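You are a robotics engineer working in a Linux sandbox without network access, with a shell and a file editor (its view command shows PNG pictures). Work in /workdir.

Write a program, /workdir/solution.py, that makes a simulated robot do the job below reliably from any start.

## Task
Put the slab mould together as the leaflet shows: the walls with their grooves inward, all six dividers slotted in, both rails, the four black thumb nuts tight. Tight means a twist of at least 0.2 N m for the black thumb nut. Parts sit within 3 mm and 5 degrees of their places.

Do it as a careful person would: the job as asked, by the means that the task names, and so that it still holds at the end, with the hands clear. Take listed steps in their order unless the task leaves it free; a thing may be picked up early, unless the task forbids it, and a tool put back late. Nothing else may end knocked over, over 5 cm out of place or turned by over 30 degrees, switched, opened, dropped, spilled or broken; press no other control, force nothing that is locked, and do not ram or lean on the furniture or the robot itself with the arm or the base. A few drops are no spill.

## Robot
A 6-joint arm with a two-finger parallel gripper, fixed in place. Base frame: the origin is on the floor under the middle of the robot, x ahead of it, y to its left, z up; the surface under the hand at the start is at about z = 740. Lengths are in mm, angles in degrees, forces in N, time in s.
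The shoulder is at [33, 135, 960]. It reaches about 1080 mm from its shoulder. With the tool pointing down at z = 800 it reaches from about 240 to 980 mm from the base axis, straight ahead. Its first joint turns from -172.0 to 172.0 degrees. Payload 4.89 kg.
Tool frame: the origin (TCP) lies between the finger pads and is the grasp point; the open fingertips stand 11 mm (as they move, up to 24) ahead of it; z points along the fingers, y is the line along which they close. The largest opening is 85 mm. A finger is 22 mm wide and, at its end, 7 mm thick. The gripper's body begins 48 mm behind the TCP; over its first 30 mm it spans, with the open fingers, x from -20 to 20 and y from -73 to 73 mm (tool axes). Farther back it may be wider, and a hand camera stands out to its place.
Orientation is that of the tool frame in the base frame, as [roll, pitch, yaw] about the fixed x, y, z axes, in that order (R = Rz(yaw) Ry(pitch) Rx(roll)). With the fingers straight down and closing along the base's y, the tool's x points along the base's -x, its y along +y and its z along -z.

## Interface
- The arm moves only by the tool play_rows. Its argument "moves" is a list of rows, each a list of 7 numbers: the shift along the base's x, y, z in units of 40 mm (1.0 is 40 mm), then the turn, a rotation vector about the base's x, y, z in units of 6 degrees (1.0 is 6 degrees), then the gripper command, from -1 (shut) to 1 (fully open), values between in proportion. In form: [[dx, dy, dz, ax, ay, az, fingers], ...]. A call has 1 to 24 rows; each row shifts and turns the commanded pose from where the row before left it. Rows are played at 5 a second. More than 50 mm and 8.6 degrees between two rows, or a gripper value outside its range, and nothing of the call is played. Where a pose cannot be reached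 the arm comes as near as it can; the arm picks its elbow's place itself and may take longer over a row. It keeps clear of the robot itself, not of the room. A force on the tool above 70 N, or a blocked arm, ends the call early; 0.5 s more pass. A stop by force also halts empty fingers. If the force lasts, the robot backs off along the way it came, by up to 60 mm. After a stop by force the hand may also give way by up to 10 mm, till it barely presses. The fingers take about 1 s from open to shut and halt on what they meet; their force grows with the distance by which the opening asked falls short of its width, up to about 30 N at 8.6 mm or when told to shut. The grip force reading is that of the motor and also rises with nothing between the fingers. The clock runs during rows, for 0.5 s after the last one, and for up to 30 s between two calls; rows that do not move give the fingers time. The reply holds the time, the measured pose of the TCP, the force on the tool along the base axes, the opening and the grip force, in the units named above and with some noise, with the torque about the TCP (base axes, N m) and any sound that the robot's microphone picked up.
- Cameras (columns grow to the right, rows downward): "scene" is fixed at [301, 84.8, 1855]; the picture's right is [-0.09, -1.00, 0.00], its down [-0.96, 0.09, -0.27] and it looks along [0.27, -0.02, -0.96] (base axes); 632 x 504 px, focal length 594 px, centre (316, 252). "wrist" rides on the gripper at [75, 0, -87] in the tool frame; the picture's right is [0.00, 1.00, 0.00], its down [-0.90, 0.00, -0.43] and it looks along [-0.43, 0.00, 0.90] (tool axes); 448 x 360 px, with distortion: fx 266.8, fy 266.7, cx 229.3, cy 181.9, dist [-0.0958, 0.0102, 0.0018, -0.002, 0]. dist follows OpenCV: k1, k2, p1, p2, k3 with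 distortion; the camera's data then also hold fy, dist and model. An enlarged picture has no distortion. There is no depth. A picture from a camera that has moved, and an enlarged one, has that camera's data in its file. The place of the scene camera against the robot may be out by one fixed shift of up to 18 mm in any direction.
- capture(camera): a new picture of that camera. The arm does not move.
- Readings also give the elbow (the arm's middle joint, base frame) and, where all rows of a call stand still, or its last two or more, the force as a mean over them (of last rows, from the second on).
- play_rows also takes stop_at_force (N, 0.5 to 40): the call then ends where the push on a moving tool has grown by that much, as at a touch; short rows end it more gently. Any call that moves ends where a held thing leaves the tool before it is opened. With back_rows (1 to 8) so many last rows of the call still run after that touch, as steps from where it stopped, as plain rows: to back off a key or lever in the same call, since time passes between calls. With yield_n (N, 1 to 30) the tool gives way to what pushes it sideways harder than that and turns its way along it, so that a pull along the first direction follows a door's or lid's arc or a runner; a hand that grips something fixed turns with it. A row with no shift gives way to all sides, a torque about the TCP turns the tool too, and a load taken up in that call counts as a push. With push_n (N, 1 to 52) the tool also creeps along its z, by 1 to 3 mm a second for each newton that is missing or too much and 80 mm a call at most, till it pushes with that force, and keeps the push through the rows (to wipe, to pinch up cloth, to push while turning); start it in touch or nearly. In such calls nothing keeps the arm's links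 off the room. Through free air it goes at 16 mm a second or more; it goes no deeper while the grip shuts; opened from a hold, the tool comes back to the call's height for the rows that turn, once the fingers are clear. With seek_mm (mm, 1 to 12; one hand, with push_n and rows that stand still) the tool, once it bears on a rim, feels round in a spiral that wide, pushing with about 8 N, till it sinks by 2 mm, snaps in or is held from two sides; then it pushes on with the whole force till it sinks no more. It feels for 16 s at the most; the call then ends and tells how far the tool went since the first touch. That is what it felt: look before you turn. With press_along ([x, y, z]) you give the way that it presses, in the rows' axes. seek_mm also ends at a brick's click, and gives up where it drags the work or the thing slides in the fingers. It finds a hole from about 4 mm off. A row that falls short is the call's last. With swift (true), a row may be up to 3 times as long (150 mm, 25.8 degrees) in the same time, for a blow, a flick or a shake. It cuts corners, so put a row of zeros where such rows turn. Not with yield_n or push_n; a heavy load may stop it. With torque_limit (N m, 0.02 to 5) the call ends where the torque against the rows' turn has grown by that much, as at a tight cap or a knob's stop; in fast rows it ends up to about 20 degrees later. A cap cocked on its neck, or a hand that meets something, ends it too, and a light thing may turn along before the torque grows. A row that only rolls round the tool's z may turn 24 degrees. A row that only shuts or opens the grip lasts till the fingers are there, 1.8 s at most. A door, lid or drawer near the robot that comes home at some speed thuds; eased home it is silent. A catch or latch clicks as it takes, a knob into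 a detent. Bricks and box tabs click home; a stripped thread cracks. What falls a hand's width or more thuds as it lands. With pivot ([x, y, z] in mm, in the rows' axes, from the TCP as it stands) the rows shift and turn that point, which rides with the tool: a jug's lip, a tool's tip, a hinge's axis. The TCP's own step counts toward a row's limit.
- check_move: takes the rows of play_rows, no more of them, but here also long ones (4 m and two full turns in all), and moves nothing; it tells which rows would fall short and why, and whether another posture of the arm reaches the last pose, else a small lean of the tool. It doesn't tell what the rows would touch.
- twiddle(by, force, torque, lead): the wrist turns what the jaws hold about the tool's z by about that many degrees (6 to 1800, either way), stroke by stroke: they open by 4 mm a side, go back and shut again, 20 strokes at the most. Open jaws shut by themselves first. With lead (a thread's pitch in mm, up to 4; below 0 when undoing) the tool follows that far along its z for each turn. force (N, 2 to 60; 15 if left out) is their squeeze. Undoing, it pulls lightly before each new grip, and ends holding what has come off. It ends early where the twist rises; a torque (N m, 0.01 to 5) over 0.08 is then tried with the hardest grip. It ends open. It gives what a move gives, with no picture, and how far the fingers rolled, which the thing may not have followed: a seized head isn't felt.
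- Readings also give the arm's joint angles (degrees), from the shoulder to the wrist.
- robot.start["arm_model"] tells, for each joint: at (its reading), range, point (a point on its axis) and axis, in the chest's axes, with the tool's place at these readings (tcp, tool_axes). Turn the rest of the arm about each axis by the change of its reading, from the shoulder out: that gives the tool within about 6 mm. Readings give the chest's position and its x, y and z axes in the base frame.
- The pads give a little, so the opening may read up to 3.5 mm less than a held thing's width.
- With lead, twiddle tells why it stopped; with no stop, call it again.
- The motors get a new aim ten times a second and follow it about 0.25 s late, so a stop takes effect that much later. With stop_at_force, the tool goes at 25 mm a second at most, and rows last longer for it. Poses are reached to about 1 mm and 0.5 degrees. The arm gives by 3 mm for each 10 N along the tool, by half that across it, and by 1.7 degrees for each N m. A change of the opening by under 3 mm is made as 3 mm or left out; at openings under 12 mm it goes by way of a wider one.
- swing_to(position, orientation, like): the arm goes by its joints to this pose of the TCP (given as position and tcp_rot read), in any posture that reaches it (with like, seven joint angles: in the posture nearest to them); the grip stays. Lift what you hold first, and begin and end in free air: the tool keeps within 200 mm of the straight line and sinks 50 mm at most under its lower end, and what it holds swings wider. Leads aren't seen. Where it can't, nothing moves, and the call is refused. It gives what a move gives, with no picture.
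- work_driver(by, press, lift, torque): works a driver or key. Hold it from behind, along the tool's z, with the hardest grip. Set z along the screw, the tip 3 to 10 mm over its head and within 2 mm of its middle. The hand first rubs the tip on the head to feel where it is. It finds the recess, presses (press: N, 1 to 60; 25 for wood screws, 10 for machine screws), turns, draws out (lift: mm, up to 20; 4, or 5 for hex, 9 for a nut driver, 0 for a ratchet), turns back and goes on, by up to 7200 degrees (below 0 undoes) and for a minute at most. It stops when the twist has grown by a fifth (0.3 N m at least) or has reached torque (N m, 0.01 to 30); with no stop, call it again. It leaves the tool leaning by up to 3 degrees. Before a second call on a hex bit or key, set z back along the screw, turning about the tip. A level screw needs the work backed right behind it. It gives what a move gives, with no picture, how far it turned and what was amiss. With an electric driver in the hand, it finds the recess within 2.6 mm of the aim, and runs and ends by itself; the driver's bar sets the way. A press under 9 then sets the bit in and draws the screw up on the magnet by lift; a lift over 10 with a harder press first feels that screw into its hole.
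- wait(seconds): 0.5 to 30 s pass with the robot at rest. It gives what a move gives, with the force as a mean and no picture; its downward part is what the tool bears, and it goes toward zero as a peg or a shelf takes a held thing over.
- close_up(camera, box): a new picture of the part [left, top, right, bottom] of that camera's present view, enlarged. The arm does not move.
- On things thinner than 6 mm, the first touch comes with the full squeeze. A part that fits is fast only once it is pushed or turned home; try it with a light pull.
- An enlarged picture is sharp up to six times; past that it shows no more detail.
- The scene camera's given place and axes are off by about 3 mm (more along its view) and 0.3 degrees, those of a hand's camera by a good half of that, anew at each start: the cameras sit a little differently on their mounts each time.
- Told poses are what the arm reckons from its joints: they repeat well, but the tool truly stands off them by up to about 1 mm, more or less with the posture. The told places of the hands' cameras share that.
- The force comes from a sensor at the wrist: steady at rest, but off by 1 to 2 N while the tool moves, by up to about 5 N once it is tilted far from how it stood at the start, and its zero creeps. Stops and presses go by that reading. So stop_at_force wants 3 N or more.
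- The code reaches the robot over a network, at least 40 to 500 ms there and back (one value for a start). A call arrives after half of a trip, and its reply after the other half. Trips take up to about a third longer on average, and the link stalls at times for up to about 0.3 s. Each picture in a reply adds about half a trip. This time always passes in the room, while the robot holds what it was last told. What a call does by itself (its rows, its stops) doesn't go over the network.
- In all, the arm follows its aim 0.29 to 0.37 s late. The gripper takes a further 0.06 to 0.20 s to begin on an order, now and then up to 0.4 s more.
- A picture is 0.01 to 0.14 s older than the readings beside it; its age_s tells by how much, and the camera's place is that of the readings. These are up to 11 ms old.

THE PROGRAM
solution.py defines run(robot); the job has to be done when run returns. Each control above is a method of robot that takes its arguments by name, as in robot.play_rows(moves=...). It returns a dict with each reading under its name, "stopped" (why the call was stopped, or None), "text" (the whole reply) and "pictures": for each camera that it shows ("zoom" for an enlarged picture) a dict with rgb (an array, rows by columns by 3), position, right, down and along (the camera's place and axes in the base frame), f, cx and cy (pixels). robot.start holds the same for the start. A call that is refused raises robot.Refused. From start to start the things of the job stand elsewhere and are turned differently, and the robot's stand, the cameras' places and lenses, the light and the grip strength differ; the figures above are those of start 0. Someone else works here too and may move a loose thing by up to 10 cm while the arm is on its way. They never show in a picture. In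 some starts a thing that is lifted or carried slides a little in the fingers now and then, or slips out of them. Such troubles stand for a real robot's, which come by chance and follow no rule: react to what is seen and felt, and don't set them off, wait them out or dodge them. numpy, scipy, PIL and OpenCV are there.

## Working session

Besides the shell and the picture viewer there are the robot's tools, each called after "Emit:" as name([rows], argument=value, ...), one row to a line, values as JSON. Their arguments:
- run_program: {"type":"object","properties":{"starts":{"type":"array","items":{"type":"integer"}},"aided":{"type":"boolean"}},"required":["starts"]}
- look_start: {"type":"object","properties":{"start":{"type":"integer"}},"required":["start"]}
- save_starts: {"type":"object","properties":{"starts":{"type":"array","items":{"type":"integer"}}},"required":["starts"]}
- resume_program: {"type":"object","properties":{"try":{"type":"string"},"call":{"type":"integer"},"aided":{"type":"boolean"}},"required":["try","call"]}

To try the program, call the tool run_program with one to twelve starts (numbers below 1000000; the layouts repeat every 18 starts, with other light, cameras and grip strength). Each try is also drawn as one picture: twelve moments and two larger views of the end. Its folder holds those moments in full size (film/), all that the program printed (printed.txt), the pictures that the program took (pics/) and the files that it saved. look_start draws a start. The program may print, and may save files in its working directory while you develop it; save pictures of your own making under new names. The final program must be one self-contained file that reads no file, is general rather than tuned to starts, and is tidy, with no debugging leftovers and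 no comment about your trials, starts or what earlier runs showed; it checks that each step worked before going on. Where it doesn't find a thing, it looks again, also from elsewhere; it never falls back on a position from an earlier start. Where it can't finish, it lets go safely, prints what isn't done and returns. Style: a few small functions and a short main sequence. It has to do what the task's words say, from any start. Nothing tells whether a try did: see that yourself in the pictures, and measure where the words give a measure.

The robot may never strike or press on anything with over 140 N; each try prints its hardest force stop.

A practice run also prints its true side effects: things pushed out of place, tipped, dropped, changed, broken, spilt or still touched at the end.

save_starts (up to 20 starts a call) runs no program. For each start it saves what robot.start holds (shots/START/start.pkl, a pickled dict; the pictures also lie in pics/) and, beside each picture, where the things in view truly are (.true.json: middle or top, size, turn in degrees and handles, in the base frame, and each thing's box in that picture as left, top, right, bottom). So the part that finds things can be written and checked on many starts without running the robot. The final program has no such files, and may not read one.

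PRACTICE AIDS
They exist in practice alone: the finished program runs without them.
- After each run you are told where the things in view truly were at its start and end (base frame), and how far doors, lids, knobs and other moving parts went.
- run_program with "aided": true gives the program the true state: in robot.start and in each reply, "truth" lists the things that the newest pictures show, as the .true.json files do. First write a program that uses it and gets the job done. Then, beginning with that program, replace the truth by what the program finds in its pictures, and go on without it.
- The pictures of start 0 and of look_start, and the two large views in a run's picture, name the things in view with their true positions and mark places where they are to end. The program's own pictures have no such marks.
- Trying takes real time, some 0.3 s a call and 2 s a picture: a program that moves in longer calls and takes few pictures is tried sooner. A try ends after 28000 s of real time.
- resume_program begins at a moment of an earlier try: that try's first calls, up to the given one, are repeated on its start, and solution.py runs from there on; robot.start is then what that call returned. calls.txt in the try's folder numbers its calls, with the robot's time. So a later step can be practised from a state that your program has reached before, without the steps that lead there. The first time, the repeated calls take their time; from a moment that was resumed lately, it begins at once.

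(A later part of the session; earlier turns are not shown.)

```bash
cd /workdir; cat src/d_survey.py src/d_tumbled.py src/e_plan.py
```

```text
# ---------------------------------------------------------------- finding things on the bench

def chart(shape, views, frame, count):
    """A square map of how much each spot looks like that part, at its top and lower down. Steep views count most.

    frame takes the map's pixels (column, row, 1) to places on the bench.
    """
    spots = np.dstack(np.meshgrid(range(count), range(count))) @ frame[:2, :2].T + frame[:2, 2]
    floor = likeness(shape, np.zeros(3)) - (2.0 if shape in DIVIDERS else 0.6)
    total, weights = 1e-6 * floor, 1e-6
    for view in views:
        rgb = cv2.GaussianBlur(view.rgb, (0, 0), np.clip(shape.size[1] / 18, 0.3, 1.4))
        like = np.maximum(likeness(shape, tones(rgb) - view.grey), floor).astype(np.float32)
        fade = cv2.distanceTransform(np.pad(np.ones(view.size[::-1] - 2, np.uint8), 1), cv2.DIST_C, 3).clip(0, 20)
        lens = np.array([[view.f, 0, view.centre[0]], [0, view.f, view.centre[1]], [0, 0, 1]])
        layers = []
        for z in (shape.rest, shape.rest - 0.8 * shape.size[2]):
            H = lens @ inv(view.pose)[:3] @ np.insert(frame, 2, [0, 0, z], 0)
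            layers.append(cv2.warpPerspective(np.dstack([like, fade]), H, (count, count),
                                              flags=cv2.INTER_LINEAR | cv2.WARP_INVERSE_MAP))
        column = np.minimum(*layers)
        like, fade = np.moveaxis(0.6 * layers[0] + 0.4 * column if shape in DIVIDERS else column, -1, 0)
        weight = fade / (1 + ((spots - view.pose[:2, 3]) ** 2).sum(-1) / 200 ** 2) ** 3
        total, weights = total + weight * like, weights + weight
    return (total / weights).astype(np.float32)


def contrast(shape, image, mm):
    """By how much the part's footprint, laid along the rows at each pixel, stands out from what is around it."""
    length, width = (int(v / mm) // 2 * 2 + 1 for v in shape.size[:2] * (0.7 if shape is NUT else 1.0))
    strip, gap = int(np.clip(width // 2, 2, 4)), 3.0 if shape is NUT else 1.5

    def mean(size, dx=0.0, dy=0.0):
        return np.roll(cv2.blur(image, size), (-round(dy), -round(dx)), (0, 1))

    front, back = (mean((length, strip), dy=s * ((width + strip) / 2 + gap)) for s in (-1, 1))
    ends = np.maximum(*(mean((strip, width), dx=s * ((length + strip) / 2 + gap)) for s in (-1, 1)))
    sides = front if shape in (LEAFLET, SEAM) else np.maximum(front, back)
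    return mean((length, width)) - (np.maximum(sides, ends) if shape is NUT else 0.75 * sides + 0.25 * ends)


def candidates(shape, views, near, radius, turn=90.0):
    """Poses within radius and turn of `near` at which that part may lie, as (merit, pose), the likeliest first."""
    mm = float(np.clip(shape.size[1] / 5, 1.3, 2.5 if shape is NUT else 5.0))
    count = int(2 * (radius + shape.size[0] / 2 + 20) / mm)
    half, near = (count - 1) / 2, level(near, shape.rest)
    image = chart(shape, views, near[np.ix_((0, 1, 3), (0, 1, 3))] @ [[mm, 0, -mm * half], [0, mm, -mm * half], [0, 0, 1]], count)
    if shape is LEAFLET:
        image = cv2.morphologyEx(image, cv2.MORPH_CLOSE, np.ones((21, 21)))
    found, kept = [], []
    for yaw in [0.0] if shape is NUT else np.arange(-turn, turn, np.degrees(4 * mm / shape.size[0])):
        turned = cv2.warpAffine(image, cv2.getRotationMatrix2D((half, half), yaw, 1.0), (count, count),
                                borderMode=cv2.BORDER_REPLICATE)
        merit = contrast(shape, turned, mm)
        for row, column in np.argwhere((merit > 0.25) & (merit >= cv2.dilate(merit, np.ones((15, 15))))):
            if np.hypot(row - half, column - half) * mm < radius:
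                found.append((merit[row, column], yaw, (column - half) * mm, (row - half) * mm))
    for merit, yaw, x, y in sorted(found, reverse=True)[:1000]:
        T = near @ pose(yaw=yaw) @ pose(x, y)
        if len(kept) < 16 and not any(covers(shape, K, T) for _, K in kept):
            kept.append((merit, T))
    return kept


def covers(shape, T, other):
    """Whether the middle of the other pose lies on the part at T."""
    return (abs(apply(inv(T), other[:3, 3])[:2]) < shape.size[:2] / 2 + 10).all()


def confirm(pieces, T, views, blockers):
    """Fits a candidate to its edges in the two views that show it best. Gives its pose and the share of edge found."""
    shape = pieces[0][0]
    points = apply(T, shape.edges[::10, :3])

    def flaws(view):
        clear = [reach_of_rays(*blocker, view.pose[:3, 3], points) > 1 for blocker in blockers]
        return norm((view.pose - T)[:2, 3]) + 1000 * (1 - np.all([view.inside(view.project(points), 6), *clear], 0).mean())

    reach, sigma = (12.0, (5, 5, 0.05, 0.02, 0.02, 0.01)) if shape is NUT else (5.0, (5, 5, 0.05, 0.02, 0.02, 3))
    best = sorted(views, key=flaws)[:2]
    fits = [find(pieces, T, [view], [], reach, sigma) for view in best if flaws(view) < flaws(best[0]) + 400]
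    return max(fits, key=lambda one: one[1])[0], np.mean([share for _, share in fits])


# ---------------------------------------------------------------- finding a part that lies any way up

# The range of tones in which each colour shows, and that of a nut's brass collar.
TONES = {WOOD: ((-1.3, 0.22, 0.03), (1, 0.9, 0.2)), LONG_DIVIDER.colour: ((-2, -1, -0.15), (1, -0.22, 0.15)),
         RAIL.colour: ((-1.3, 0.45, -0.08), (0.1, 1.2, 0.055)), NUT.colour: ((-4, -0.25, -0.15), (-0.6, 0.25, 0.04)),
         CROSS_DIVIDER.colour: ((0.2, -0.14, -0.06), (2, 0.14, 0.016))}
BRASS = (-1.3, 0.75, 0.15), (1, 3, 1)


def skin_of(shape):
    """Rows of (point, normal times weight) over a part's faces, along their rims, and over its collar if it has one."""
    if shape is NUT:
        out, up = ring(0, 0, 1, -1)[::2, :3], np.tile([0, 0, 1.0], (12, 1))
        faces = [(r * out + z * up, 2 * r * s * up) for r, z, s in ((6, 0, 1), (10, 0, 1), (10.5, -11, -1))]
        faces += [(12 * out + z * up, 35 * out) for z in (-3, -8)]
        rims = [(12.5 * out + z * up, 3 * n) for z, s in ((0, 1), (-11, -1)) for n in (out, s * up)]
        return [np.vstack([np.hstack(rows) for rows in kind]) for kind in (faces, rims, [(5.5 * out - 16 * up, -30 * up)])]
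    counts, axes = np.ceil(shape.size / (12, 9, 9)).astype(int), np.vstack([np.eye(3), -np.eye(3)])

    def spread(side, normal):
        cells = np.where(side, 1, counts)
        points = ((np.array(list(np.ndindex(*cells))) + 0.5) / cells - 0.5 + side / 2 - (0, 0, 0.5)) * shape.size
        return np.hstack([points, np.tile(normal * (shape.size / cells)[side == 0].prod(), (len(points), 1))])

    return [np.vstack([spread(normal, normal) for normal in axes]),
            np.vstack([spread(normal + side, normal) for normal in axes for side in axes if not normal[0] and not normal @ side])]


def covered(view, things, grow):
    """Which pixels show any of the things, which are (boxes, pose)."""
    mask = np.zeros(view.rgb.shape[:2], np.uint8)
    for boxes, T in things:
        for corners in (apply(T, grid_over(box + [[-grow], [grow]])) for box in boxes):
            if apply(inv(view.pose), corners)[:, 2].min() > 20:
                cv2.fillConvexPoly(mask, cv2.convexHull(view.project(corners).astype(np.int32)), 1)
    return mask > 0


def evidence(shape, view, room, alike, others):
    """Maps, from -1 to 1, of where a view shows the part's colour, an edge and brass. Known things count for little."""
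    t = (tones(cv2.GaussianBlur(view.rgb, (0, 0), 0.7)) - view.grey).astype(np.float32)
    own, brass = (np.clip((np.minimum(t - low, high - t) / (0.12, 0.1, 0.015)).min(-1), -1, 1).astype(np.float32)
                  for low, high in (TONES[shape.colour], BRASS))
    edge = np.minimum(cv2.morphologyEx(t, cv2.MORPH_GRADIENT, np.ones((3, 3)))[..., :2].max(-1) / 0.35, 1)
    known, same = covered(view, alike + others, 1.5), covered(view, alike, 2.5) | ~covered(view, [(WORK_BOXES, room)], 0)
    own[known] = np.maximum(own[known], -0.4)
    own[same], brass[same] = np.minimum(own[same], -0.05), 0
    maps = np.stack([own, np.where(known, 0.4 * edge, edge) - 0.2, brass])
    maps[:, view.horizon:] = 0
    return maps


def merits(shape, poses, shots):
    """For each pose, how much of the part (mm2) would lie on evidence for it, summed over the shots (view, evidence)."""
    total, skin = 0.0, skin_of(shape)
    for view, maps in shots:
        M = (inv(view.pose) @ poses).astype(np.float32)
        eyes = -(M[:, None, :3, 3] @ M[:, :3, :3])[:, 0]
        for kind, (rows, image) in enumerate(zip(skin, maps)):
            p = M[:, :3, :3] @ rows[:, :3].T.astype(np.float32) + M[:, :3, 3:]
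            seen = cv2.remap(image, *(p[:, k] / p[:, 2] * float(view.f) + float(view.centre[k]) for k in (0, 1)), cv2.INTER_LINEAR)
            facing = np.maximum(eyes @ rows[:, 3:].T - (rows[:, :3] * rows[:, 3:]).sum(1), 0) / norm(eyes, axis=1)[:, None]
            if kind == 1:
                facing = np.minimum(10 * facing, 3 * norm(rows[:, 3:], axis=1))
            elif shape is CROSS_DIVIDER:  # its steep faces are no lighter than the bench
                seen = np.maximum(seen, seen * np.clip(poses[:, 2, :3] @ unit(rows[:, 3:]).T, 0.15, 1) ** 2)
            total = total + (seen * facing).sum(1)
    lowest = (poses[:, 2, :3] @ skin[-1][:, :3].T).min(1) + poses[:, 2, 3]
    return total - np.maximum(TABLE - 1 - lowest, 0) * shape.size[0] * len(shots)


def anneal(shape, poses, shots, spread):
    """Breeds ever closer variants of the best of these poses. Gives the best one and its merit."""
    rng, middle = np.random.default_rng(0), pose(z=-shape.size[2] / 2)
    scales = np.r_[1.5, 1, 1, np.degrees(2 / np.array([shape.size[1:].max(), shape.size[0], shape.size[0]]))]
    for size in np.geomspace(spread, spread / 20, 22):
        merit = merits(shape, poses, shots)
        best = poses[np.argsort(-merit)[:40]]
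        steps = 2 * size * scales * rng.normal(size=(500, 6)) * rng.random((500, 6)) ** 2
        poses = np.concatenate([best, rng.choice(best, 500) @ middle @ twist(steps) @ inv(middle)])
    return best[0], merit.max()


def guess(shape, shots, near, radius):
    """The likeliest pose of the part within about that radius."""
    rng, (x, y, _) = np.random.default_rng(0), near
    spots = rng.uniform((x - radius, y - radius, TABLE + 2), (x + radius, y + radius, TABLE + 90), (int(radius * 1.5), 1000, 3))
    votes = sum(cv2.remap(cv2.dilate(maps[0], None), view.project(spots).astype(np.float32), None, cv2.INTER_LINEAR)
                for view, maps in shots)
    seeds, found = spots.reshape(-1, 3)[np.argsort(-votes.ravel())], []
    for count in (60, 600, 3000):
        turns = Rotation.from_euler('xyz', rng.uniform(-1, 1, (3000, 3)) * (180, 25, 180), degrees=True).as_rotvec(degrees=True)
        poses = twist(np.hstack([rng.choice(seeds[:count], 3000), turns])) @ pose(z=shape.size[2] / 2)
        found.append(anneal(shape, poses, shots, 5 if shape is NUT else 14))
    return max(found, key=lambda one: one[1])[0]


def slotted(shape, T, views):
    """How plainly a divider's slots show where they would be with it at T."""
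    steps = []
    for view in views:
        uv = view.project(apply(T, shape.hollows + np.array([[(0, 0, 0)], [(-7, 0, 0)], [(7, 0, 0)]])))
        slot, left, right = tones(view.sample(uv))[:, view.inside(uv, 2).all(0)]
        steps.append(np.minimum(norm(slot - left, axis=1), norm(slot - right, axis=1)))
    return np.concatenate(steps).sum()


def right_way_up(shape, T, views):
    """A box fits its outline turned over, too. A divider's slots tell which is its top."""
    ways = (T,) if shape is NUT else (T, T @ pose(z=-shape.size[2], roll=180))
    return max(ways, key=lambda way: slotted(shape, way, views) if shape in DIVIDERS else way[2, 2])


# ---------------------------------------------------------------- grips and room for the hand

CARRY = 905.0  # height of the TCP on its way: what it holds then clears the studs
LEAN = 42      # how far the hand can lean with its fingertips on the bench


def above(T):
    return raised(T, max(CARRY - T[2, 3], 0.0))


@cache
def hand_points(opening):
    return np.vstack([grid_over(box, 4 if box[1, 2] > 0 else 12) for box in hand_boxes(opening)])


def gaps(points, obstacles):
    """The distance from each point to the nearest of the obstacles, which are (boxes, pose)."""
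    least = np.inf
    for boxes, T in obstacles:
        p = apply(inv(T), points)
        outside = np.maximum(np.maximum(boxes[:, None, 0] - p, p - boxes[:, None, 1]), 0)
        least = np.minimum(least, norm(outside, axis=-1).min(0))
    return least


def clearance(points, obstacles):
    return gaps(points, obstacles).min()


def way_out(points, yaw, obstacles):
    """The shift along the bench that best takes these points into the open."""
    def crowding(shift):
        along = np.array([gaps(points + k * shift, obstacles) for k in (0.2, 0.4, 0.6, 0.8, 1)])
        return 50 * (along == 0).sum() + np.maximum(25 - along[-1], 0).sum() + abs(norm(shift) - 40) / 5

    return min((apply(pose(yaw=yaw + turn), (far, 0, 0)) for turn in range(0, 360, 15) for far in (15, 40, 100)), key=crowding)


class Grip(NamedTuple):
    """A way to take a part: the tool's pose in the part's frame before the jaws close and after, and the width held."""
    cost: float
    before: np.ndarray
    after: np.ndarray
    width: float
    handy: bool = False

    @property
    def opening(self):
        return self.width + (10.0 if self.width > 40 else 16.0)

    def tips(self, T):
        """Where the open fingertips come to stand on a part at T."""
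        return apply(T @ self.before, [(0, side * self.opening / 2, tip_of(self.opening)) for side in (-1, 1)])


def tool_on(width, depth, side, along, pitch, roll):
    """The tool's pose over the middle of a face of that width, with the fingertips reaching that deep."""
    deep = depth - 11 * abs(np.sin(np.radians(pitch))) - width / 2 * abs(np.sin(np.radians(roll)))
    return pose(yaw=side) @ pose(along, 0, -deep / 2, 0, pitch, roll) @ downward(0, 0, tip_of(width) - deep / 2, 0)


def grips_of(shape):
    """The ways to grip an upright part. With a handy one it can be seated without a new grip."""
    (best, depth), width = shape.hold, shape.size[1]
    if shape is NUT:
        ways = itertools.product(range(0, 360, 15), [0], range(-36, 37, 6), [0])
    elif shape in WALLS:
        alongs = best + np.arange(-100, 101, 20)
        ways = itertools.product((0, 180), alongs[abs(alongs) < 0.3 * shape.size[0]], range(-36, 37, 6), range(-12, 13, 4))
    else:
        ways = itertools.product((0, 180), [best], range(-24, 25, 4), (-3, 0, 3))
    for side, along, pitch, roll in ways:
        handy = abs(pitch) <= (0 if shape is NUT else 12 if shape in WALLS else 24) and abs(along - best) <= 20
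        yield Grip(abs(along - best) / 15 + abs(pitch) / 5 + abs(roll) / 3, tool_on(width, depth, side, along, pitch, roll),
                   tool_on(width, depth, side, along, pitch, 0), width, handy)


def grabs_of(shape, T):
    """The ways to get hold of a box at T by any pair of its long faces."""
    alongs = np.arange(-4, 5) * shape.size[0] / 10
    for quarter in range(4):
        width, height = np.roll(shape.size[1:], quarter)
        face = pose(z=-shape.size[2] / 2, roll=90 * quarter) @ pose(z=height / 2)
        upward = (T @ face)[2, 2]
        depths = [min(height, 5)] if quarter % 2 else {shape.hold[1], min(shape.hold[1], 11)}
        rolls = [0] if quarter % 2 or upward > 0.96 else range(-24, 25, 12)  # a twist would wedge it in a rack
        ways = itertools.product(depths, (0, 180), alongs, range(-24, 25, 12), rolls) if upward > 0.2 else ()
        for depth, side, along, pitch, roll in ways:
            before, after = (face @ tool_on(width, depth, side, along, pitch, turn) for turn in (roll, 0))
            cost = (180 - tilt_of(T @ before)) / 10 + abs(along) / 20 + (abs(pitch) + abs(roll) - depth) / 6
            yield Grip(cost + 4 * (quarter > 0 and along != 0) + 5 * (quarter == 2), before, after, width)


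def pinches_of(T):
    """The ways to get hold of a nut at T by its rim, the hand leaning as far toward the nut's top as there is room for."""
    head = apply(T, (0, 0, -5.5))
    for yaw, lean, (aside, deep) in itertools.product(range(0, 360, 10), range(-LEAN, LEAN + 1, 14), ((0, 7), (0, 4), (4, 4), (8, 3))):
        tool = pose(*head, yaw, lean) @ downward(-aside * np.sign(lean), 0, tip_of(NUT.size[1]) - deep, 0)
        grip = inv(T) @ tool
        if abs(grip[2, 1]) < 0.15:
            yield Grip((180 - tilt_of(grip)) / 3 + (aside - deep) / 4 + 10 * abs(grip[2, 1]), grip, grip, NUT.size[1])


def lie_for(shape, grip):
    """How nearly upright the hand can put down a part that it holds so: the part's turn against the level."""
    axis = grip[1, :3] if shape is NUT else np.array([1, 0, 0])
    angles = [90] if shape in WALLS + DIVIDERS and abs(grip[1, 2]) > 0.7 else range(0, 181, 2)
    lies = [twist(np.r_[0, 0, 0, sign * angle * axis]) for angle in angles for sign in (1, -1)]
    return max(lies, key=lambda lie: min(tilt_of(lie @ inv(grip)), 179 - LEAN))


def ways_round(shape, seat):
    """The poses in which a part is right in that seat."""
    turns = [0] if shape in WALLS else range(0, 360, 30 if shape is NUT else 180)
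    return [seat @ pose(yaw=turn) for turn in turns]


def seat_between(seat, mates):
    """The seat, moved into line with the nearest cut of each of two parts that are in place."""
    ends = []
    for shape, place in mates:
        y = shape.size[1] / 2 - shape.deep if shape.deep else 0
        cuts = apply(inv(seat) @ place, [(x, y, 0) for x, _ in shape.cuts])
        ends.append(cuts[abs(cuts[:, 1]).argmin(), :2])
    if len(ends) < 2:
        return seat
    a, b = sorted(ends, key=lambda end: end[0])
    play = 1.4 * (mates[0][0] is LONG_DIVIDER)  # their slots are wide enough to take up some skew
    return seat @ pose(*(a + b) / 2, 0, bearing_of(b - a) - np.clip(bearing_of(b - a) / 2, -play, play))


def way_round(start, end):
    """The corners to go by from start to end, in the mould's frame, so as not to pass over its cells."""
    corners = np.array([(150, 125), (-150, 125), (-150, -125), (150, -125)])

    def length(vias):
        path = np.vstack([np.linspace(a, b, 30) for a, b in zip([start, *vias], [*vias, end])])
        return norm(np.diff(path, axis=0), axis=1).sum() + 100 * (abs(path) < (114, 90)).all(1).sum()

    return min((vias for count in range(3) for vias in itertools.permutations(corners, count)), key=length)
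```

```bash
cd /workdir; cat src/f_bench.py
```

```text
# ---------------------------------------------------------------- what is where

class Bench:
    """Keeps track of the things on the bench, and takes the hand among them."""

    def __init__(self, robot):
        self.arm = Arm(robot)
        self.room = self.board = self.base = self.plane = None
        self.loose, self.placed, self.lost, self.stands, self.snags = [], [], [], [], []
        self.held, self.astray, self.sweeps = None, False, 0

    def parts(self):
        return self.loose + [(shape, self.base @ place) for shape, place in self.placed]

    def obstacles(self, flat=False):
        """All that is in the way, as (boxes, pose). For a thing that lies flat on the bench, its edge takes the place of its top."""
        fixed = [(FRONT_BOXES, self.board) if flat else BENCH, (BOARD_BOXES, self.board), (ROOM_BOXES, self.room)]
        return fixed + self.stands + [(BASE_BOXES, self.base)] + [(shape.hull, T) for shape, T in self.parts()]

    def lane(self, T):
        """T, moved until what the hand holds can be turned there without meeting the robot, the leaflet or the side wall."""
        body, leaflet = (330.0, 30.0) if self.held is NUT else (385.0, 135.0)
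        T = pose(*unit(T[:2, 3]) * max(0.0, body - norm(T[:2, 3]))) @ T
        forward = max(0.0, leaflet + apply(inv(self.board), T[:3, 3])[1])
        inward = max(0.0, 175.0 - apply(inv(self.room), T[:3, 3])[0])
        return pose(*(inward * self.room[:3, 0] - forward * self.board[:3, 1])) @ T

    def route(self, goal):
        start = self.lane(above(self.arm.pose))
        return [above(self.arm.pose), start, *map(self.lane, self.arm.between(start, self.lane(goal))), goal]

    def travel(self, goal):
        self.arm.move(*self.route(goal), rest=3)

    def gets_to(self, tool):
        """Whether the arm can come down to that pose."""
        arm, over = self.arm, above(tool)
        return arm.reaches(over) and arm.reaches(tool) and (norm(tool[:2, 3]) > 480 or arm.clears(self.route(over) + [tool]))

    def admits(self, tool):
        """Whether it can do so with its wrist clear of everything."""
        wrist = np.vstack([self.arm.wrist(T) for T in (above(tool), tool)])
        return clearance(wrist, self.obstacles()) > 48 and self.gets_to(tool)

    def room_for(self, tool, opening):
        """How much room there is round the hand just short of that pose."""
        return clearance(apply(tool @ pose(z=-2.5), hand_points(opening)), self.obstacles())

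    def bears(self, shape, T):
        """Whether there is something for both ends of a part at T to rest on."""
        half = grid_over(shape.hull[0] * [(0, 1, 1), (1, 1, 1)], 5)
        return all(clearance(apply(T @ pose(yaw=turn), half), self.obstacles()) < 10 for turn in (0, 180))

    def spots(self, shape):
        """Poses on the bench where a part could stand by itself, the roomiest and nearest first."""
        half, taken, found = shape.size[0] / 2, self.obstacles(flat=True), []
        footprint = grid_over([(-half, -20, 5), (half, 20, 5)], 25)
        for x, y, turn in itertools.product(range(-400, 401, 50), range(-480, -150, 40), (90, 0)):
            spot = apply(self.board, (x, y, 0))
            T = pose(*spot, bearing_of(spot - self.arm.foot) + turn)
            room = min(clearance(apply(T, footprint), taken), 70)
            cost = norm(spot - self.arm.pose[:3, 3]) / 20 + abs(norm(spot[:2]) - 600) / 10 - room - turn / 10
            found += [(cost, T), (cost, T @ pose(yaw=180))] if room > 15 else []
        return [T for _, T in sorted(found, key=lambda one: one[0])]

    def find_leaflet(self):
        """Looks out over the bench for the leaflet, which tells how the bench runs and where its back is."""
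        arm, views = self.arm, []
        arm.move(raised(arm.pose, 1080 - arm.pose[2, 3]), rest=0)
        for bearings in ((-45, -15, 15), (0, -30, -60)):
            for bearing in bearings:
                goal = pose(*arm.foot[:2], 0, bearing) @ pose(430, 0, 1080, 0, -28) @ downward(0, 0, 0, 180)
                arm.move(*arm.between(arm.pose, goal), rest=3)
                views.append(arm.glance())
            arm.grey[:] = grey_of(views)
            for merit, T in candidates(LEAFLET, views, pose(*(arm.foot + (700, -200, 0)), -100), 500, 70):
                if merit > 0.6 and apply(inv(T), arm.foot)[1] < -450:
                    self.board = T @ pose(0, -LEAFLET.size[1] / 2)
                    self.room = self.board @ pose(-490, 190)
                    return
        raise Stuck('the leaflet does not show')

    def hover(self, spot):
        """Takes the hand as nearly above that pose as its reach and the room allow; says whether it could."""
        back = bearing_of(apply(self.board, (50, -470, 0)) - spot[:3, 3] if norm(spot[:2, 3]) > 400 else spot[:3, 3])
        for lean, turn in itertools.product(range(0, 51, 5), (0, 25, -25)):
            T = pose(*spot[:2, 3], TABLE, back, lean) @ downward(0, 0, 280, yaw_of(spot) + turn - back)
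            hand = T @ pose(z=-120 * (lean > 25))
            if self.arm.reaches(T) and norm(T[:2, 3]) > 385 and np.allclose(self.lane(hand), hand):
                self.travel(T)
                return True
        return False

    def circle(self, T, radius):
        """Takes the hand to four places round T, looking inward; yields at each."""
        places = [level(T, TABLE) @ pose(yaw=turn) @ pose(radius) for turn in (0, 90, 180, 270)]
        places.sort(key=lambda place: wrap(yaw_of(place) - bearing_of(self.arm.foot - T[:3, 3])))
        return filter(self.hover, places)

    def sweep(self):
        """Wide pictures of the whole workplace, out along its back and home along its front; each time from new places."""
        shift, self.sweeps = (0, 40, -30)[self.sweeps % 3], self.sweeps + 1
        xs = np.arange(-460, 500, 135) + shift
        stops = [pose(x, -80 + shift) for x in xs] + [pose(x, -370 - shift, 0, 180) for x in xs[::-1]]
        return [self.arm.glance() for stop in stops if self.hover(self.board @ stop)]

    def find_side_wall(self, views):
        for merit, T in candidates(SEAM, views, self.board @ pose(-580, -200, 0, -90), 120, 8):
            if merit > 1.5:
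                seam = T @ pose(0, -2, 0, 90)
                self.room = seam @ pose(0, apply(inv(seam), self.board[:3, 3])[1] + 190)
                return

    def find_base(self, views):
        """Finds the base by its floor, or by a long wall once that is covered."""
        near = self.board @ pose(0, -280) if self.base is None else self.base
        guesses = [T for _, T in candidates(BASE, views, near, 400)[:4]]
        if len(self.placed) > 1:
            guesses += [T @ pose(0, y, -45) for _, T in candidates(RIM, views, near, 300)[:3] for y in (-91, 91)]
        for T in guesses:
            T = min((T, T @ pose(yaw=180)), key=lambda way: abs(wrap(yaw_of(way) - yaw_of(near))))
            T, share = confirm(alone(BASE) + self.placed, T, views, [])
            if share > 0.55:
                self.base = level(T, FLOOR)
                return True
        return False

    def find_parts(self, views):
        """Lists the parts as they are laid out, and the stands that they lie on; says whether that is all of them."""
        for shape, seats, *_ in STEPS:
            for _, T in candidates(shape, views, self.board @ pose(0, -200), 660):
                wanted = len(seats) > sum(kind is shape for kind, _ in self.loose) and apply(inv(self.board), T[:3, 3])[1] > -590
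                if wanted and not any(covers(kind, K, T) for kind, K in self.loose + [(BASE, self.base)]):
                    T, share = confirm(alone(shape), T, views, [(BOARD_BOXES, self.board)])
                    if share > (0.6 if shape is NUT else 0.52):
                        self.loose.append((shape, T))
        self.stands = [(STAND_BOXES[shape], level(T, TABLE)) for shape, T in self.loose if shape in STAND_BOXES]
        if len(self.loose) < 16: print('  MISSING', 16 - len(self.loose))  # dbg
        return len(self.loose) == len(SEATS)

    def calibrate(self):
        """Finds how the hand camera truly sits, from views of the base that have to agree."""
        arm, corners, shots, pairs = self.arm, grid_over(BASE.hull[0])[1::2], [], []
        for turn, aside in ((-130, 0), (-70, -60), (0, 60), (0, -60), (70, 60), (130, 0)):
            yaw = bearing_of(arm.foot - self.base[:3, 3]) + turn
            self.travel(downward(*self.base[:2, 3], 985, yaw) @ pose(65, aside))
            read = arm.pose
            views = arm.look(alone(BASE), self.base, arm.fingers(), margin=20)
            pairs.append((read, views[0].told))
            T, share = find(alone(BASE), self.base, views, arm.fingers(), 8.0, (9, 9, 9, 1, 1, 3))
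            if share > 0.6:
                shots.append((views[0].told, apply(inv(views[0].pose) @ T, corners)))

        def misses(v):
            rows = [v[:6] / [3, 3, 3, 0.3, 0.3, 0.3] * 0.1, v[8:9] * 10]
            for told, seen in shots:
                p = apply(inv(told @ twist(v[:6])) @ self.base @ twist(v[6:]), corners)
                rows.append(((p[:, :2] / p[:, 2:] - seen[:, :2] / seen[:, 2:]) * seen[:, 2:]).ravel())
            return np.concatenate(rows)

        while len(shots) >= 4:
            v = least_squares(misses, np.zeros(12), loss='soft_l1', f_scale=0.3).x
            worst = abs(misses(v)[7:]).reshape(len(shots), -1).max(1)
            print('fix', v.round(2), worst.round(2))  # dbg
            if worst.max() < 0.8:
                arm.fix[:] = twist(v[:6])
                self.base = self.plane = self.base @ twist(v[6:])
                arm.agree(pairs)
                return True
            del shots[worst.argmax()]
        return False

    def survey(self):
        self.find_leaflet()
        for _ in range(3):
            views = self.sweep()
            self.find_side_wall(views)
            if (self.plane is not None or self.find_base(views) and self.calibrate()) and self.find_parts(views):
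                return
        if self.plane is None:
            raise Stuck('the base does not show')

    def hunt(self, shape, near):
        """Finds a lost part, however it lies: first round about where it was last, then all over the bench."""
        arm, turn = self.arm, pose(yaw=yaw_of(self.board) - yaw_of(near))
        others = [(kind.hull, T) for kind, T in self.parts() if kind.colour != shape.colour]
        for attempt in range(4):
            alike = [(kind.hull, T) for kind, T in self.parts() if kind.colour == shape.colour]
            alike += [(BOARD_BOXES, self.board), (ROOM_BOXES[3:], self.room)]
            alike += [stand for stand in self.stands if shape is RAIL and stand[0] is not STAND_BOXES[RAIL]]
            if attempt < 2:  # shade in the cells is as black as a nut, and what the fingers keep missing isn't there
                alike += [(CELL_BOXES, self.base)] * (shape is NUT) + [(shape.hull, near)] * (len(self.snags) % 5 == 4)

            def shots(views):
                return [(view, evidence(shape, view, self.room, alike, others)) for view in views]

            if attempt % 2:
                wide, middle, radius = self.sweep(), self.board @ pose(0, -200), 600
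            else:
                wide, middle, radius = [arm.glance() for _ in self.circle(level(near, TABLE) @ turn, 30)], near, 180
            for _ in range(2 if wide else 0):
                T = guess(shape, shots(wide), middle[:3, 3], radius)
                looks = [arm.look(alone(shape), T, arm.fingers(), margin=25) for _ in self.circle(T, 100)]
                T, merit = anneal(shape, T[None], shots(sum(looks, [])), 6)
                print('  hunt', attempt, apply(T, (0, 0, -shape.size[2] / 2)).round(1), round(tilt_of(T)), round(merit / max(len(looks), 1) / shape.size[:2].prod(), 2), [len(k) for k in looks], self.bears(shape, T))  # dbg
                if merit > (0.6 if attempt < 2 else 0.4) * len(looks) * shape.size[:2].prod() and self.bears(shape, T):
                    return right_way_up(shape, T, sum(looks, []))
                alike.append((shape.hull, T))
        raise Stuck('a %s is nowhere to be seen' % shape.name)

    def sight_mould(self, blockers, kinds=(), everything=False):
        """Finds the base from where the hand stands, by its own edges and those of the given kinds of parts."""
        pieces = alone(BASE) + [part for part in self.placed if part[0] in kinds]
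        views = self.arm.look(alone(BASE) + self.placed if everything else pieces, self.base, blockers)
        blockers = blockers + [(s.boxes, self.base @ place) for s, place in self.placed if s not in kinds]
        T = self.plane @ level(inv(self.plane) @ self.base, 0)
        T, share = find(pieces, T, views, blockers, 4.0, (2, 2, 0.3 if everything else 0.04, 0.01, 0.01, 1))
        print('  mould', untwist(inv(self.base) @ T).round(2), round(share, 2), len(views))  # dbg
        self.astray = share < (0.55 if everything else 0.4)
        if self.astray:
            raise Trouble('the mould is not where it was')
        self.base = T
        return views

    def inspect(self):
        """Measures just where the parts sit that others are slotted into."""
        arm, home = self.arm, bearing_of(self.arm.foot - self.base[:3, 3])
        yaw = min((yaw_of(self.base) + k for k in (-90, 90)), key=lambda a: abs(wrap(a - home)))
        self.travel(downward(*self.base[:2, 3], 995, yaw) @ pose(25))
        views = self.sight_mould(arm.fingers(), everything=True)
        for k, (shape, place) in enumerate(self.placed):
            blockers = arm.fingers() + [(s.boxes, self.base @ p) for s, p in self.placed if p is not place]
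            T, share = find(alone(shape), self.base @ place, views, blockers, 1.5, (0.5, 0.5, 0.02, 0.02, 0.01, 0.3))
            print('  seen', shape.name, (inv(self.base) @ T)[:3, 3].round(2), yaw_of(inv(self.base) @ T).round(2), round(share, 2))  # dbg
            if share > 0.55:
                self.placed[k] = shape, inv(self.base) @ T
```

```bash
cd /workdir; cat src/g_hand.py src/h_job.py
```

```text
# ---------------------------------------------------------------- taking parts up and putting them down

class Handler(Bench):
    """held is the kind of part in the fingers. gripped is its pose in the tool's frame as taken, grip as last seen."""

    grip = gripped = None

    def holding(self):
        return self.held is not None and self.arm.state['grip_width'] > 2.0

    def choose(self, shape, T, grips, goals=()):
        """The handiest of those grips on the part at T, away from earlier snags. A handy one has to reach a goal."""
        arm, best = self.arm, Grip(np.inf, None, None, 0)
        for grip in sorted(grips, key=lambda one: one.cost):
            if grip.cost >= best.cost:
                break
            tool = T @ grip.before
            if arm.reaches(tool):
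                room = self.room_for(tool, grip.opening)
                handy = grip.handy and any(arm.reaches(goal @ grip.after) for goal in goals)
                cost = grip.cost + 5 * bool(goals and not handy) + abs(arm.joints(tool)[1]) / 1000
                cost += max(0, 6 - room) + 20 * (room < 1.5)
                cost += sum(max(0, 8 - norm(grip.tips(T)[:, None] - tips, axis=2).min() / 5) for tips in self.snags)
                if cost < best.cost and self.admits(tool):
                    best = grip._replace(cost=cost, handy=handy)
                    note = round(room, 1), round(cost, 1), grip.width, handy, round(180 - tilt_of(tool)), grip.before[:3, 3].round()  # dbg
        if best.before is None:
            raise Trouble('there is no way to grip the %s' % shape.name)
        print('  grip', *note)  # dbg
        return best

    def sight_loose(self, shape, T):
        """Finds an upright part closely from where the hand stands, and for a wall which side its grooves are on."""
        arm, sigma = self.arm, (5, 5, 0.05, 0.1, 0.1, 0.01) if shape is NUT else (5, 5, 0.4, 0.1, 0.1, 3)
        blockers, middle = arm.fingers() + [(kind.boxes, K) for kind, K in self.parts()], pose(z=-shape.size[2] / 2)
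        views = arm.look(alone(shape), T, blockers, margin=20)
        found, share = find(alone(shape), T, views, blockers, 8.0, sigma)
        if shape in DIVIDERS and share < 0.9:  # it may lean, and its rack may have shifted
            print('  lean', untwist(inv(T) @ found).round(1), round(share, 2))  # dbg
            leans = [T @ middle @ pose(roll=roll) @ inv(middle) for roll in (0, -6, 6)]
            found, share = max((find(alone(shape), lean, views, blockers, 15.0, (5, 5, 0.4, 2, 0.1, 3)) for lean in leans),
                               key=lambda one: one[1])
            print('  lean', untwist(inv(T) @ found).round(1), round(share, 2))  # dbg
            found = level(found @ middle, found[2, 3])
        if shape in WALLS and share > 0.5:
            print('  sides', [round(float(filled(shape, found @ pose(yaw=turn), views)), 2) for turn in (0, 180)])  # dbg
            found = min((found, found @ pose(yaw=180)), key=lambda way: filled(shape, way, views))
            found, share = find(alone(shape), found, views, blockers, 2.0, sigma)
        print('  loose', untwist(inv(T) @ found).round(2), [round(float(share), 2)], len(views))  # dbg
        if share < (0.55 if shape is NUT else 0.7):
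            raise Trouble('the %s is not as it was' % shape.name)
        return found

    def sight_held(self):
        """Finds how the part sits in the fingers; says whether it has slid since the last look."""
        arm, shape, blockers = self.arm, self.held, self.arm.fingers()
        views = arm.look(alone(shape), arm.pose @ self.gripped, blockers, margin=25)
        T, share = find_slid(shape, arm.pose @ self.gripped, arm.pose[:3, 3], views, blockers)
        print('  held', untwist(inv(arm.pose @ self.gripped) @ T).round(2), round(share, 2), arm.state['grip_width'], arm.state['clock'])  # dbg
        if share < 0.4 or not self.holding():
            arm.grip(0.0)
            raise Trouble('the %s does not show in the fingers' % shape.name)
        change, self.grip = untwist(inv(arm.pose @ self.grip) @ T), inv(arm.pose) @ T
        return (abs(change[::2]) > (0.6, 3.5, 0.8)).any()

    def take(self, shape, T, grip, beyond=0.0):
        """Closes the fingers on the lost part at T; they go that far beyond the grip unless they meet what it lies on."""
        arm, tool = self.arm, T @ grip.before
        arm.opening, start = grip.opening, tool @ pose(z=-50)
        if norm(untwist(inv(arm.pose) @ above(start)) / (100, 100, 100, 15, 15, 15)) > 1:
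            self.travel(above(start))
        arm.move(above(start), start)
        self.snags.append(grip.tips(T))
        if not arm.feel(tool @ pose(z=-4), step=4.0):
            raise Trouble('the fingers met something')
        if not arm.move(tool @ pose(z=beyond), step=1.0, stop_at_force=4):
            arm.move(arm.pose @ pose(z=-2.2))
        arm.locate()
        off = untwist(inv(tool) @ arm.pose)
        self.grip = self.gripped = inv(grip.after @ twist(off * [1, 0, 1, 0, 1, 0]))
        width = arm.grip(0.0)
        print('  closed', arm.state['grip_width'], arm.state['force'], arm.state['grasp_force'], off.round(2))  # dbg
        if abs(width - grip.width) > 2.5:
            arm.grip(grip.opening)
            raise Trouble('the fingers missed the %s' % shape.name)
        self.held, self.snags = self.lost.pop()[0], []

    def pick(self, shape, seat):
        """Lifts the nearest loose part of that kind; says whether it can be seated as it is held."""
        arm, goals, grips = self.arm, ways_round(shape, self.base @ seat), list(grips_of(shape))
        found = sorted((norm((T - self.base)[:2, 3]), k) for k, (kind, T) in enumerate(self.loose) if kind is shape)
        self.lost.append(self.loose.pop(found[0][1]) if found else (shape, self.base))
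        if not found:
            raise Trouble('a %s is missing' % shape.name)
        T = self.lost[-1][1]
        grip = self.choose(shape, T, grips, goals)
        arm.opening = grip.opening
        self.travel(above(T @ grip.before))
        T = self.sight_loose(shape, T)
        grip = self.choose(shape, T, grips, goals)
        self.take(shape, T, grip)
        arm.move(raised(arm.pose, 30), step=10.0, rest=0)
        return grip.handy

    def release(self):
        arm, self.held = self.arm, None
        arm.grip(arm.state['grip_width'] + 12)
        arm.move(arm.pose @ pose(z=-38), step=12.0, rest=0)

    def set_down(self):
        """Puts the held part on a clear spot of the bench, as nearly upright as the hand can."""
        arm, shape, height = self.arm, self.held, self.held.size[2]
        lie = lie_for(shape, self.grip) @ pose(z=height / 2)
        lie, upright = raised(lie, -apply(lie, grid_over(shape.hull[0]))[:, 2].min()), tilt_of(lie) < 1
        for tool in (spot @ lie @ inv(self.grip) for spot in self.spots(shape)):
            if self.room_for(raised(tool, 20), 60) > 8 and self.admits(tool):
                break
        else:
            raise Stuck('there is no room to put the %s down' % shape.name)
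        self.travel(above(tool))
        arm.move(raised(tool, 35))
        if not self.holding():
            raise Trouble('the %s has left the fingers' % shape.name)
        arm.feel(raised(tool, -15), step=2.0, force=4)
        sunk = TABLE + height - shape.hold[1] - arm.lowest
        print('  down', round(tilt_of(lie)), round(sunk, 1), (arm.pose - tool)[:3, 3].round(1), tool[:3, 3].round())  # dbg
        loosen = upright and (sunk > 8 or shape in DIVIDERS)
        if loosen or not upright:
            arm.move(raised(arm.pose, 1.5))
        if loosen:  # it finds its feet between the fingers, which then steady it by its top
            arm.grip(max(13.0, shape.size[1] + 5))
            arm.feel(raised(arm.pose, sunk - 1.5), step=5.0)
            arm.grip(0.0)
        (self.loose if upright else self.lost).append((shape, level(arm.pose @ self.grip, TABLE + height)))
        self.release()

    def topple(self):
        """A part held by its top and bottom falls over between the fingers as they open, pointing a little upward."""
        arm, shape, height = self.arm, self.held, self.held.size[2]
        swing, gap = {LONG_WALL: (120, 22), END_WALL: (115, 22)}.get(shape, (103, 12))
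        x, y, _ = apply(inv(self.board), arm.foot)
        spot = apply(self.board, (x, y + 400, 180 - 242 * np.cos(np.radians(swing))))
        place = pose(*spot, arm.joints(downward(*spot, 0))[0])
        down, up = max(((place @ downward(0, 0, 0, side), place @ pose(pitch=swing) @ downward(0, 0, 0, side)) for side in (90, -90)),
                       key=lambda both: (both[1] @ self.grip)[2, 2])
        self.travel(down)
        arm.move(*arm.between(arm.pose, up))
        arm.grip(height + gap)
        width = arm.grip(0.0)
        print('  toppled', width)  # dbg
        if width < height - 5:
            self.grip = min((self.grip @ pose(z=-height, roll=roll) @ pose(z=height) for roll in (90, -90)), key=lambda T: T[2, 2])
            self.grip[1, 3] = 0
        arm.move(*arm.between(arm.pose, down))

    def drag(self, shape, T):
        """Presses the shut fingers on a part that they have no room to grip, and draws it into the open."""
        arm, points = self.arm, apply(T, grid_over(shape.hull[0], 12))
        shift, middle = way_out(points, yaw_of(T), self.obstacles(flat=True)), points.mean(0)
        self.snags.append(middle[None])
        tools = [downward(*middle[:2], points[:, 2].max() + tip_of(0) + 10, yaw) for yaw in range(0, 360, 15)]
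        tools.sort(key=lambda tool: -min(self.room_for(pose(*k * shift) @ tool, 0.0) for k in (0, 0.5, 1)))
        for tool in filter(self.admits, tools):
            arm.opening = 0.0
            self.travel(above(tool))
            arm.move(raised(tool, 15))
            if not arm.feel(raised(arm.pose, TABLE + 1 - arm.lowest)) and arm.pose[2, 3] < tool[2, 3]:
                arm.move(pose(*shift) @ arm.pose, step=5.0, rest=0, push_n=7)
            print('  drag', middle.round(), shift.round(), (arm.pose - tool)[:3, 3].round(1), arm.state['force'], arm.state['stopped'])  # dbg
            return

    def retrieve(self, wary):
        """Finds the part that was lost last. Unless it stands upright, or if wary, puts it where it is easier to take."""
        arm, (shape, near) = self.arm, self.lost[-1]
        T = self.hunt(shape, near)
        self.lost[-1] = shape, T
        if len(self.snags) % 5 == 2 and apply(T, shape.hull[0])[:, 2].mean() < TABLE + 25:
            return self.drag(shape, T)
        rest = min((TABLE + shape.size[2], shape.rest, FLOOR + shape.size[2]), key=lambda z: abs(z - T[2, 3]))
        if not wary and tilt_of(T) < (15 if shape is NUT else 10) and abs(rest - T[2, 3]) < 4:
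            self.loose.append((self.lost.pop()[0], level(T, rest)))
            return
        self.take(shape, T, self.choose(shape, T, pinches_of(T) if shape is NUT else grabs_of(shape, T)), beyond=4.0)
        if not arm.feel(raised(arm.pose, 50), step=5.0, force=18):
            self.lost.append((shape, T))
            self.release()
            raise Trouble('the %s is caught' % shape.name)
        arm.move(raised(above(arm.pose), 45), rest=0)
        if shape in WALLS + DIVIDERS and abs(self.grip[1, 2]) > 0.7 and abs(inv(self.grip)[0, 3]) < 10:
            self.topple()
        self.set_down()

    def free_hand(self):
        """After a trouble: puts down what the hand still holds, or notes where it lost it, and draws the hand back."""
        arm = self.arm
        if self.holding():
            self.set_down()
        elif self.held:
            self.lost.append((self.held, arm.pose))
            self.held = None
        if arm.pose[2, 3] < CARRY - 30:
            arm.move(arm.pose @ pose(z=-30), step=12.0, rest=0)
        arm.move(above(arm.pose), rest=0)


# ---------------------------------------------------------------- putting the mould together

class Job(Handler):
    def turn_for(self, seat):
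        """The way round in which the held part is easiest to bring into the seat."""
        ways = [(way, self.base @ way @ inv(self.grip)) for way in ways_round(self.held, seat)]
        ways.sort(key=lambda way: abs(self.arm.joints(way[1])[1]))
        return next((way for way, tool in ways if self.gets_to(tool)), ways[0][0])

    def aim(self, seat, slide):
        """Holds the part just over its seat. Gives the tool's pose for the seated part."""
        arm, tool = self.arm, self.base @ seat @ inv(self.grip)
        if self.held is NUT:
            for corner in way_round(apply(inv(self.base), arm.pose[:3, 3])[:2], seat[:2, 3]):
                self.travel(above(pose(*self.base[:3, :2] @ (corner - seat[:2, 3])) @ tool))
            self.travel(above(tool))
            self.sight_held()
        else:
            inward = -unit(self.base[:3, :2] @ seat[:2, 3])
            self.travel(above(pose(*(35 * inward - 30 * tool[:3, 0])) @ tool))
            self.sight_held()
            arm.move(above(pose(*(25 * inward + 25 * tool[:3, 0])) @ tool), rest=3)
        self.sight_mould(arm.fingers() + [(self.held.boxes, arm.pose @ self.grip)], WALLS + (LONG_DIVIDER, RAIL))
        for _ in range(4):
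            tool = self.base @ seat @ inv(self.grip)
            arm.move(raised(tool, max(slide + 25, arm.pose[2, 3] - tool[2, 3])), rest=0)
            arm.feel(raised(tool, slide + 7), step=5.0)
            arm.settle(raised(tool, slide + 7))
            if not self.sight_held():
                return tool
        raise Trouble('the %s keeps sliding in the fingers' % self.held.name)

    def lower(self, tool, slide):
        """Slides the held part down to that pose of the tool, feeling round where it catches; says whether it went in."""
        arm = self.arm

        def height():
            return arm.pose[2, 3] - tool[2, 3]

        for goal, step, force in ((slide - 7, 1.0, 6), (-1, 3.0, 7), (-1, 3.0, 9)):
            if height() > 6 and not arm.feel(raised(arm.pose, goal - height()), step, force) and height() > 8:
                print('  rim', (arm.pose - tool)[:3, 3].round(1), arm.state['force'])  # dbg
                arm.play(arm.still(5), push_n=8, seek_mm=2)
                print('  seek', (arm.pose - tool)[:3, 3].round(1), arm.state['force'], (arm.state['stopped'] or '')[17:50])  # dbg
            if height() > slide - 3:
                return False
        if height() > 8 and self.held in DIVIDERS:
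            raise Trouble('the %s jams' % self.held.name)
        print('  lower', not arm.state['stopped'], untwist(arm.pose @ inv(tool))[3:].round(2), (arm.pose - tool)[:3, 3].round(2), arm.state['force'], arm.state['torque'])  # dbg
        return True

    def screw(self, seat):
        """Turns the nut under the hand down until it is tight; says whether it is."""
        arm, self.held = self.arm, None
        start = self.base @ seat @ pose(z=5.5) @ inv(self.gripped)
        for _ in range(8):
            arm.read(arm.ask('twiddle', by=1800, lead=1.0, torque=0.35))
            print('  twiddle', untwist(inv(start) @ arm.pose).round(1), arm.state['stopped'], arm.state['fingers rolled'], arm.state['strokes'])  # dbg
            arm.opening, tight = NUT.size[1] + 12, 'torque asked for' in (arm.state['stopped'] or '')
            if tight:
                break
            arm.move(*arm.between(arm.pose, start))
        arm.move(raised(arm.pose, 30), step=12.0, rest=0)
        return tight

    def press_home(self, seat):
        """Presses on the middle of a part with shut fingers; says whether its top is as low as the seat's."""
        arm, top = self.arm, (self.base @ seat)[:3, 3]
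        arm.opening = 0.0
        over = downward(*top + (0, 0, tip_of(0)), yaw_of(arm.pose))
        arm.move(raised(over, max(arm.lowest - top[2], 12)), rest=4)
        for force in (6, 15):
            touched = not arm.feel(raised(arm.pose, top[2] - 9 - arm.lowest), step=2.5, force=force)
            down = touched and abs(arm.lowest - top[2]) < 2.5
            print('  press', touched, round(arm.lowest - top[2], 1))  # dbg
            arm.move(raised(arm.pose, 15), rest=0)
            if down:
                return True
        return False

    def fit_part(self, shape, seat, mate, slide):
        """Takes a part of that kind and puts it into the seat."""
        if not self.pick(shape, seat):
            raise Trouble('the %s needs a better grip' % shape.name)
        seat = self.turn_for(seat_between(seat, [part for part in self.placed if part[0] is mate]))
        if not any(self.lower(self.aim(seat, slide), slide) for _ in range(2)):
            raise Trouble('the %s does not go in' % shape.name)
        self.lost.append((shape, self.base @ seat))
        if shape is not NUT:
            self.release()
        elif not self.screw(seat):
            raise Trouble('the nut does not get tight')
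        if not self.press_home(seat):
            raise Trouble('the %s is not down in its seat' % shape.name)
        self.placed.append((self.lost.pop()[0], seat))

    def complete(self, shape, seat, mate, slide):
        """Fills one seat, and sets right whatever goes wrong on the way."""
        for attempt in range(30):
            try:
                self.free_hand()
                if self.astray and not self.find_base(self.sweep()):
                    raise Trouble('the mould does not show')
                if self.lost:
                    self.retrieve(wary=attempt % 6 > 2)
                    continue
                if attempt or mate and self.placed[-1][0] is mate:
                    self.inspect()
                return self.fit_part(shape, seat, mate, slide)
            except Trouble as trouble:
                print('%s: %s' % (shape.name, trouble))
        raise Stuck('the %s will not go into its place' % shape.name)

    def let_go(self):
        """Ends with nothing in the hand, and the hand well clear."""
        for action in (self.free_hand, self.free_hand, lambda: self.arm.move(raised(above(self.arm.pose), 80))):
            with suppress(Trouble, Stuck):
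                action()


def run(robot):
    job = Job(robot)
    try:
        job.survey()
        for step in SEATS:
            print('step', step[0].name, job.arm.state['clock'])  # dbg
            job.complete(*step)
        print('The mould is together and its nuts are tight.')
    except (Trouble, Stuck) as reason:
        print('Stopped: %s. Not in place: %s.' % (reason, ', '.join(step[0].name for step in SEATS[len(job.placed):])))
    job.let_go()
```

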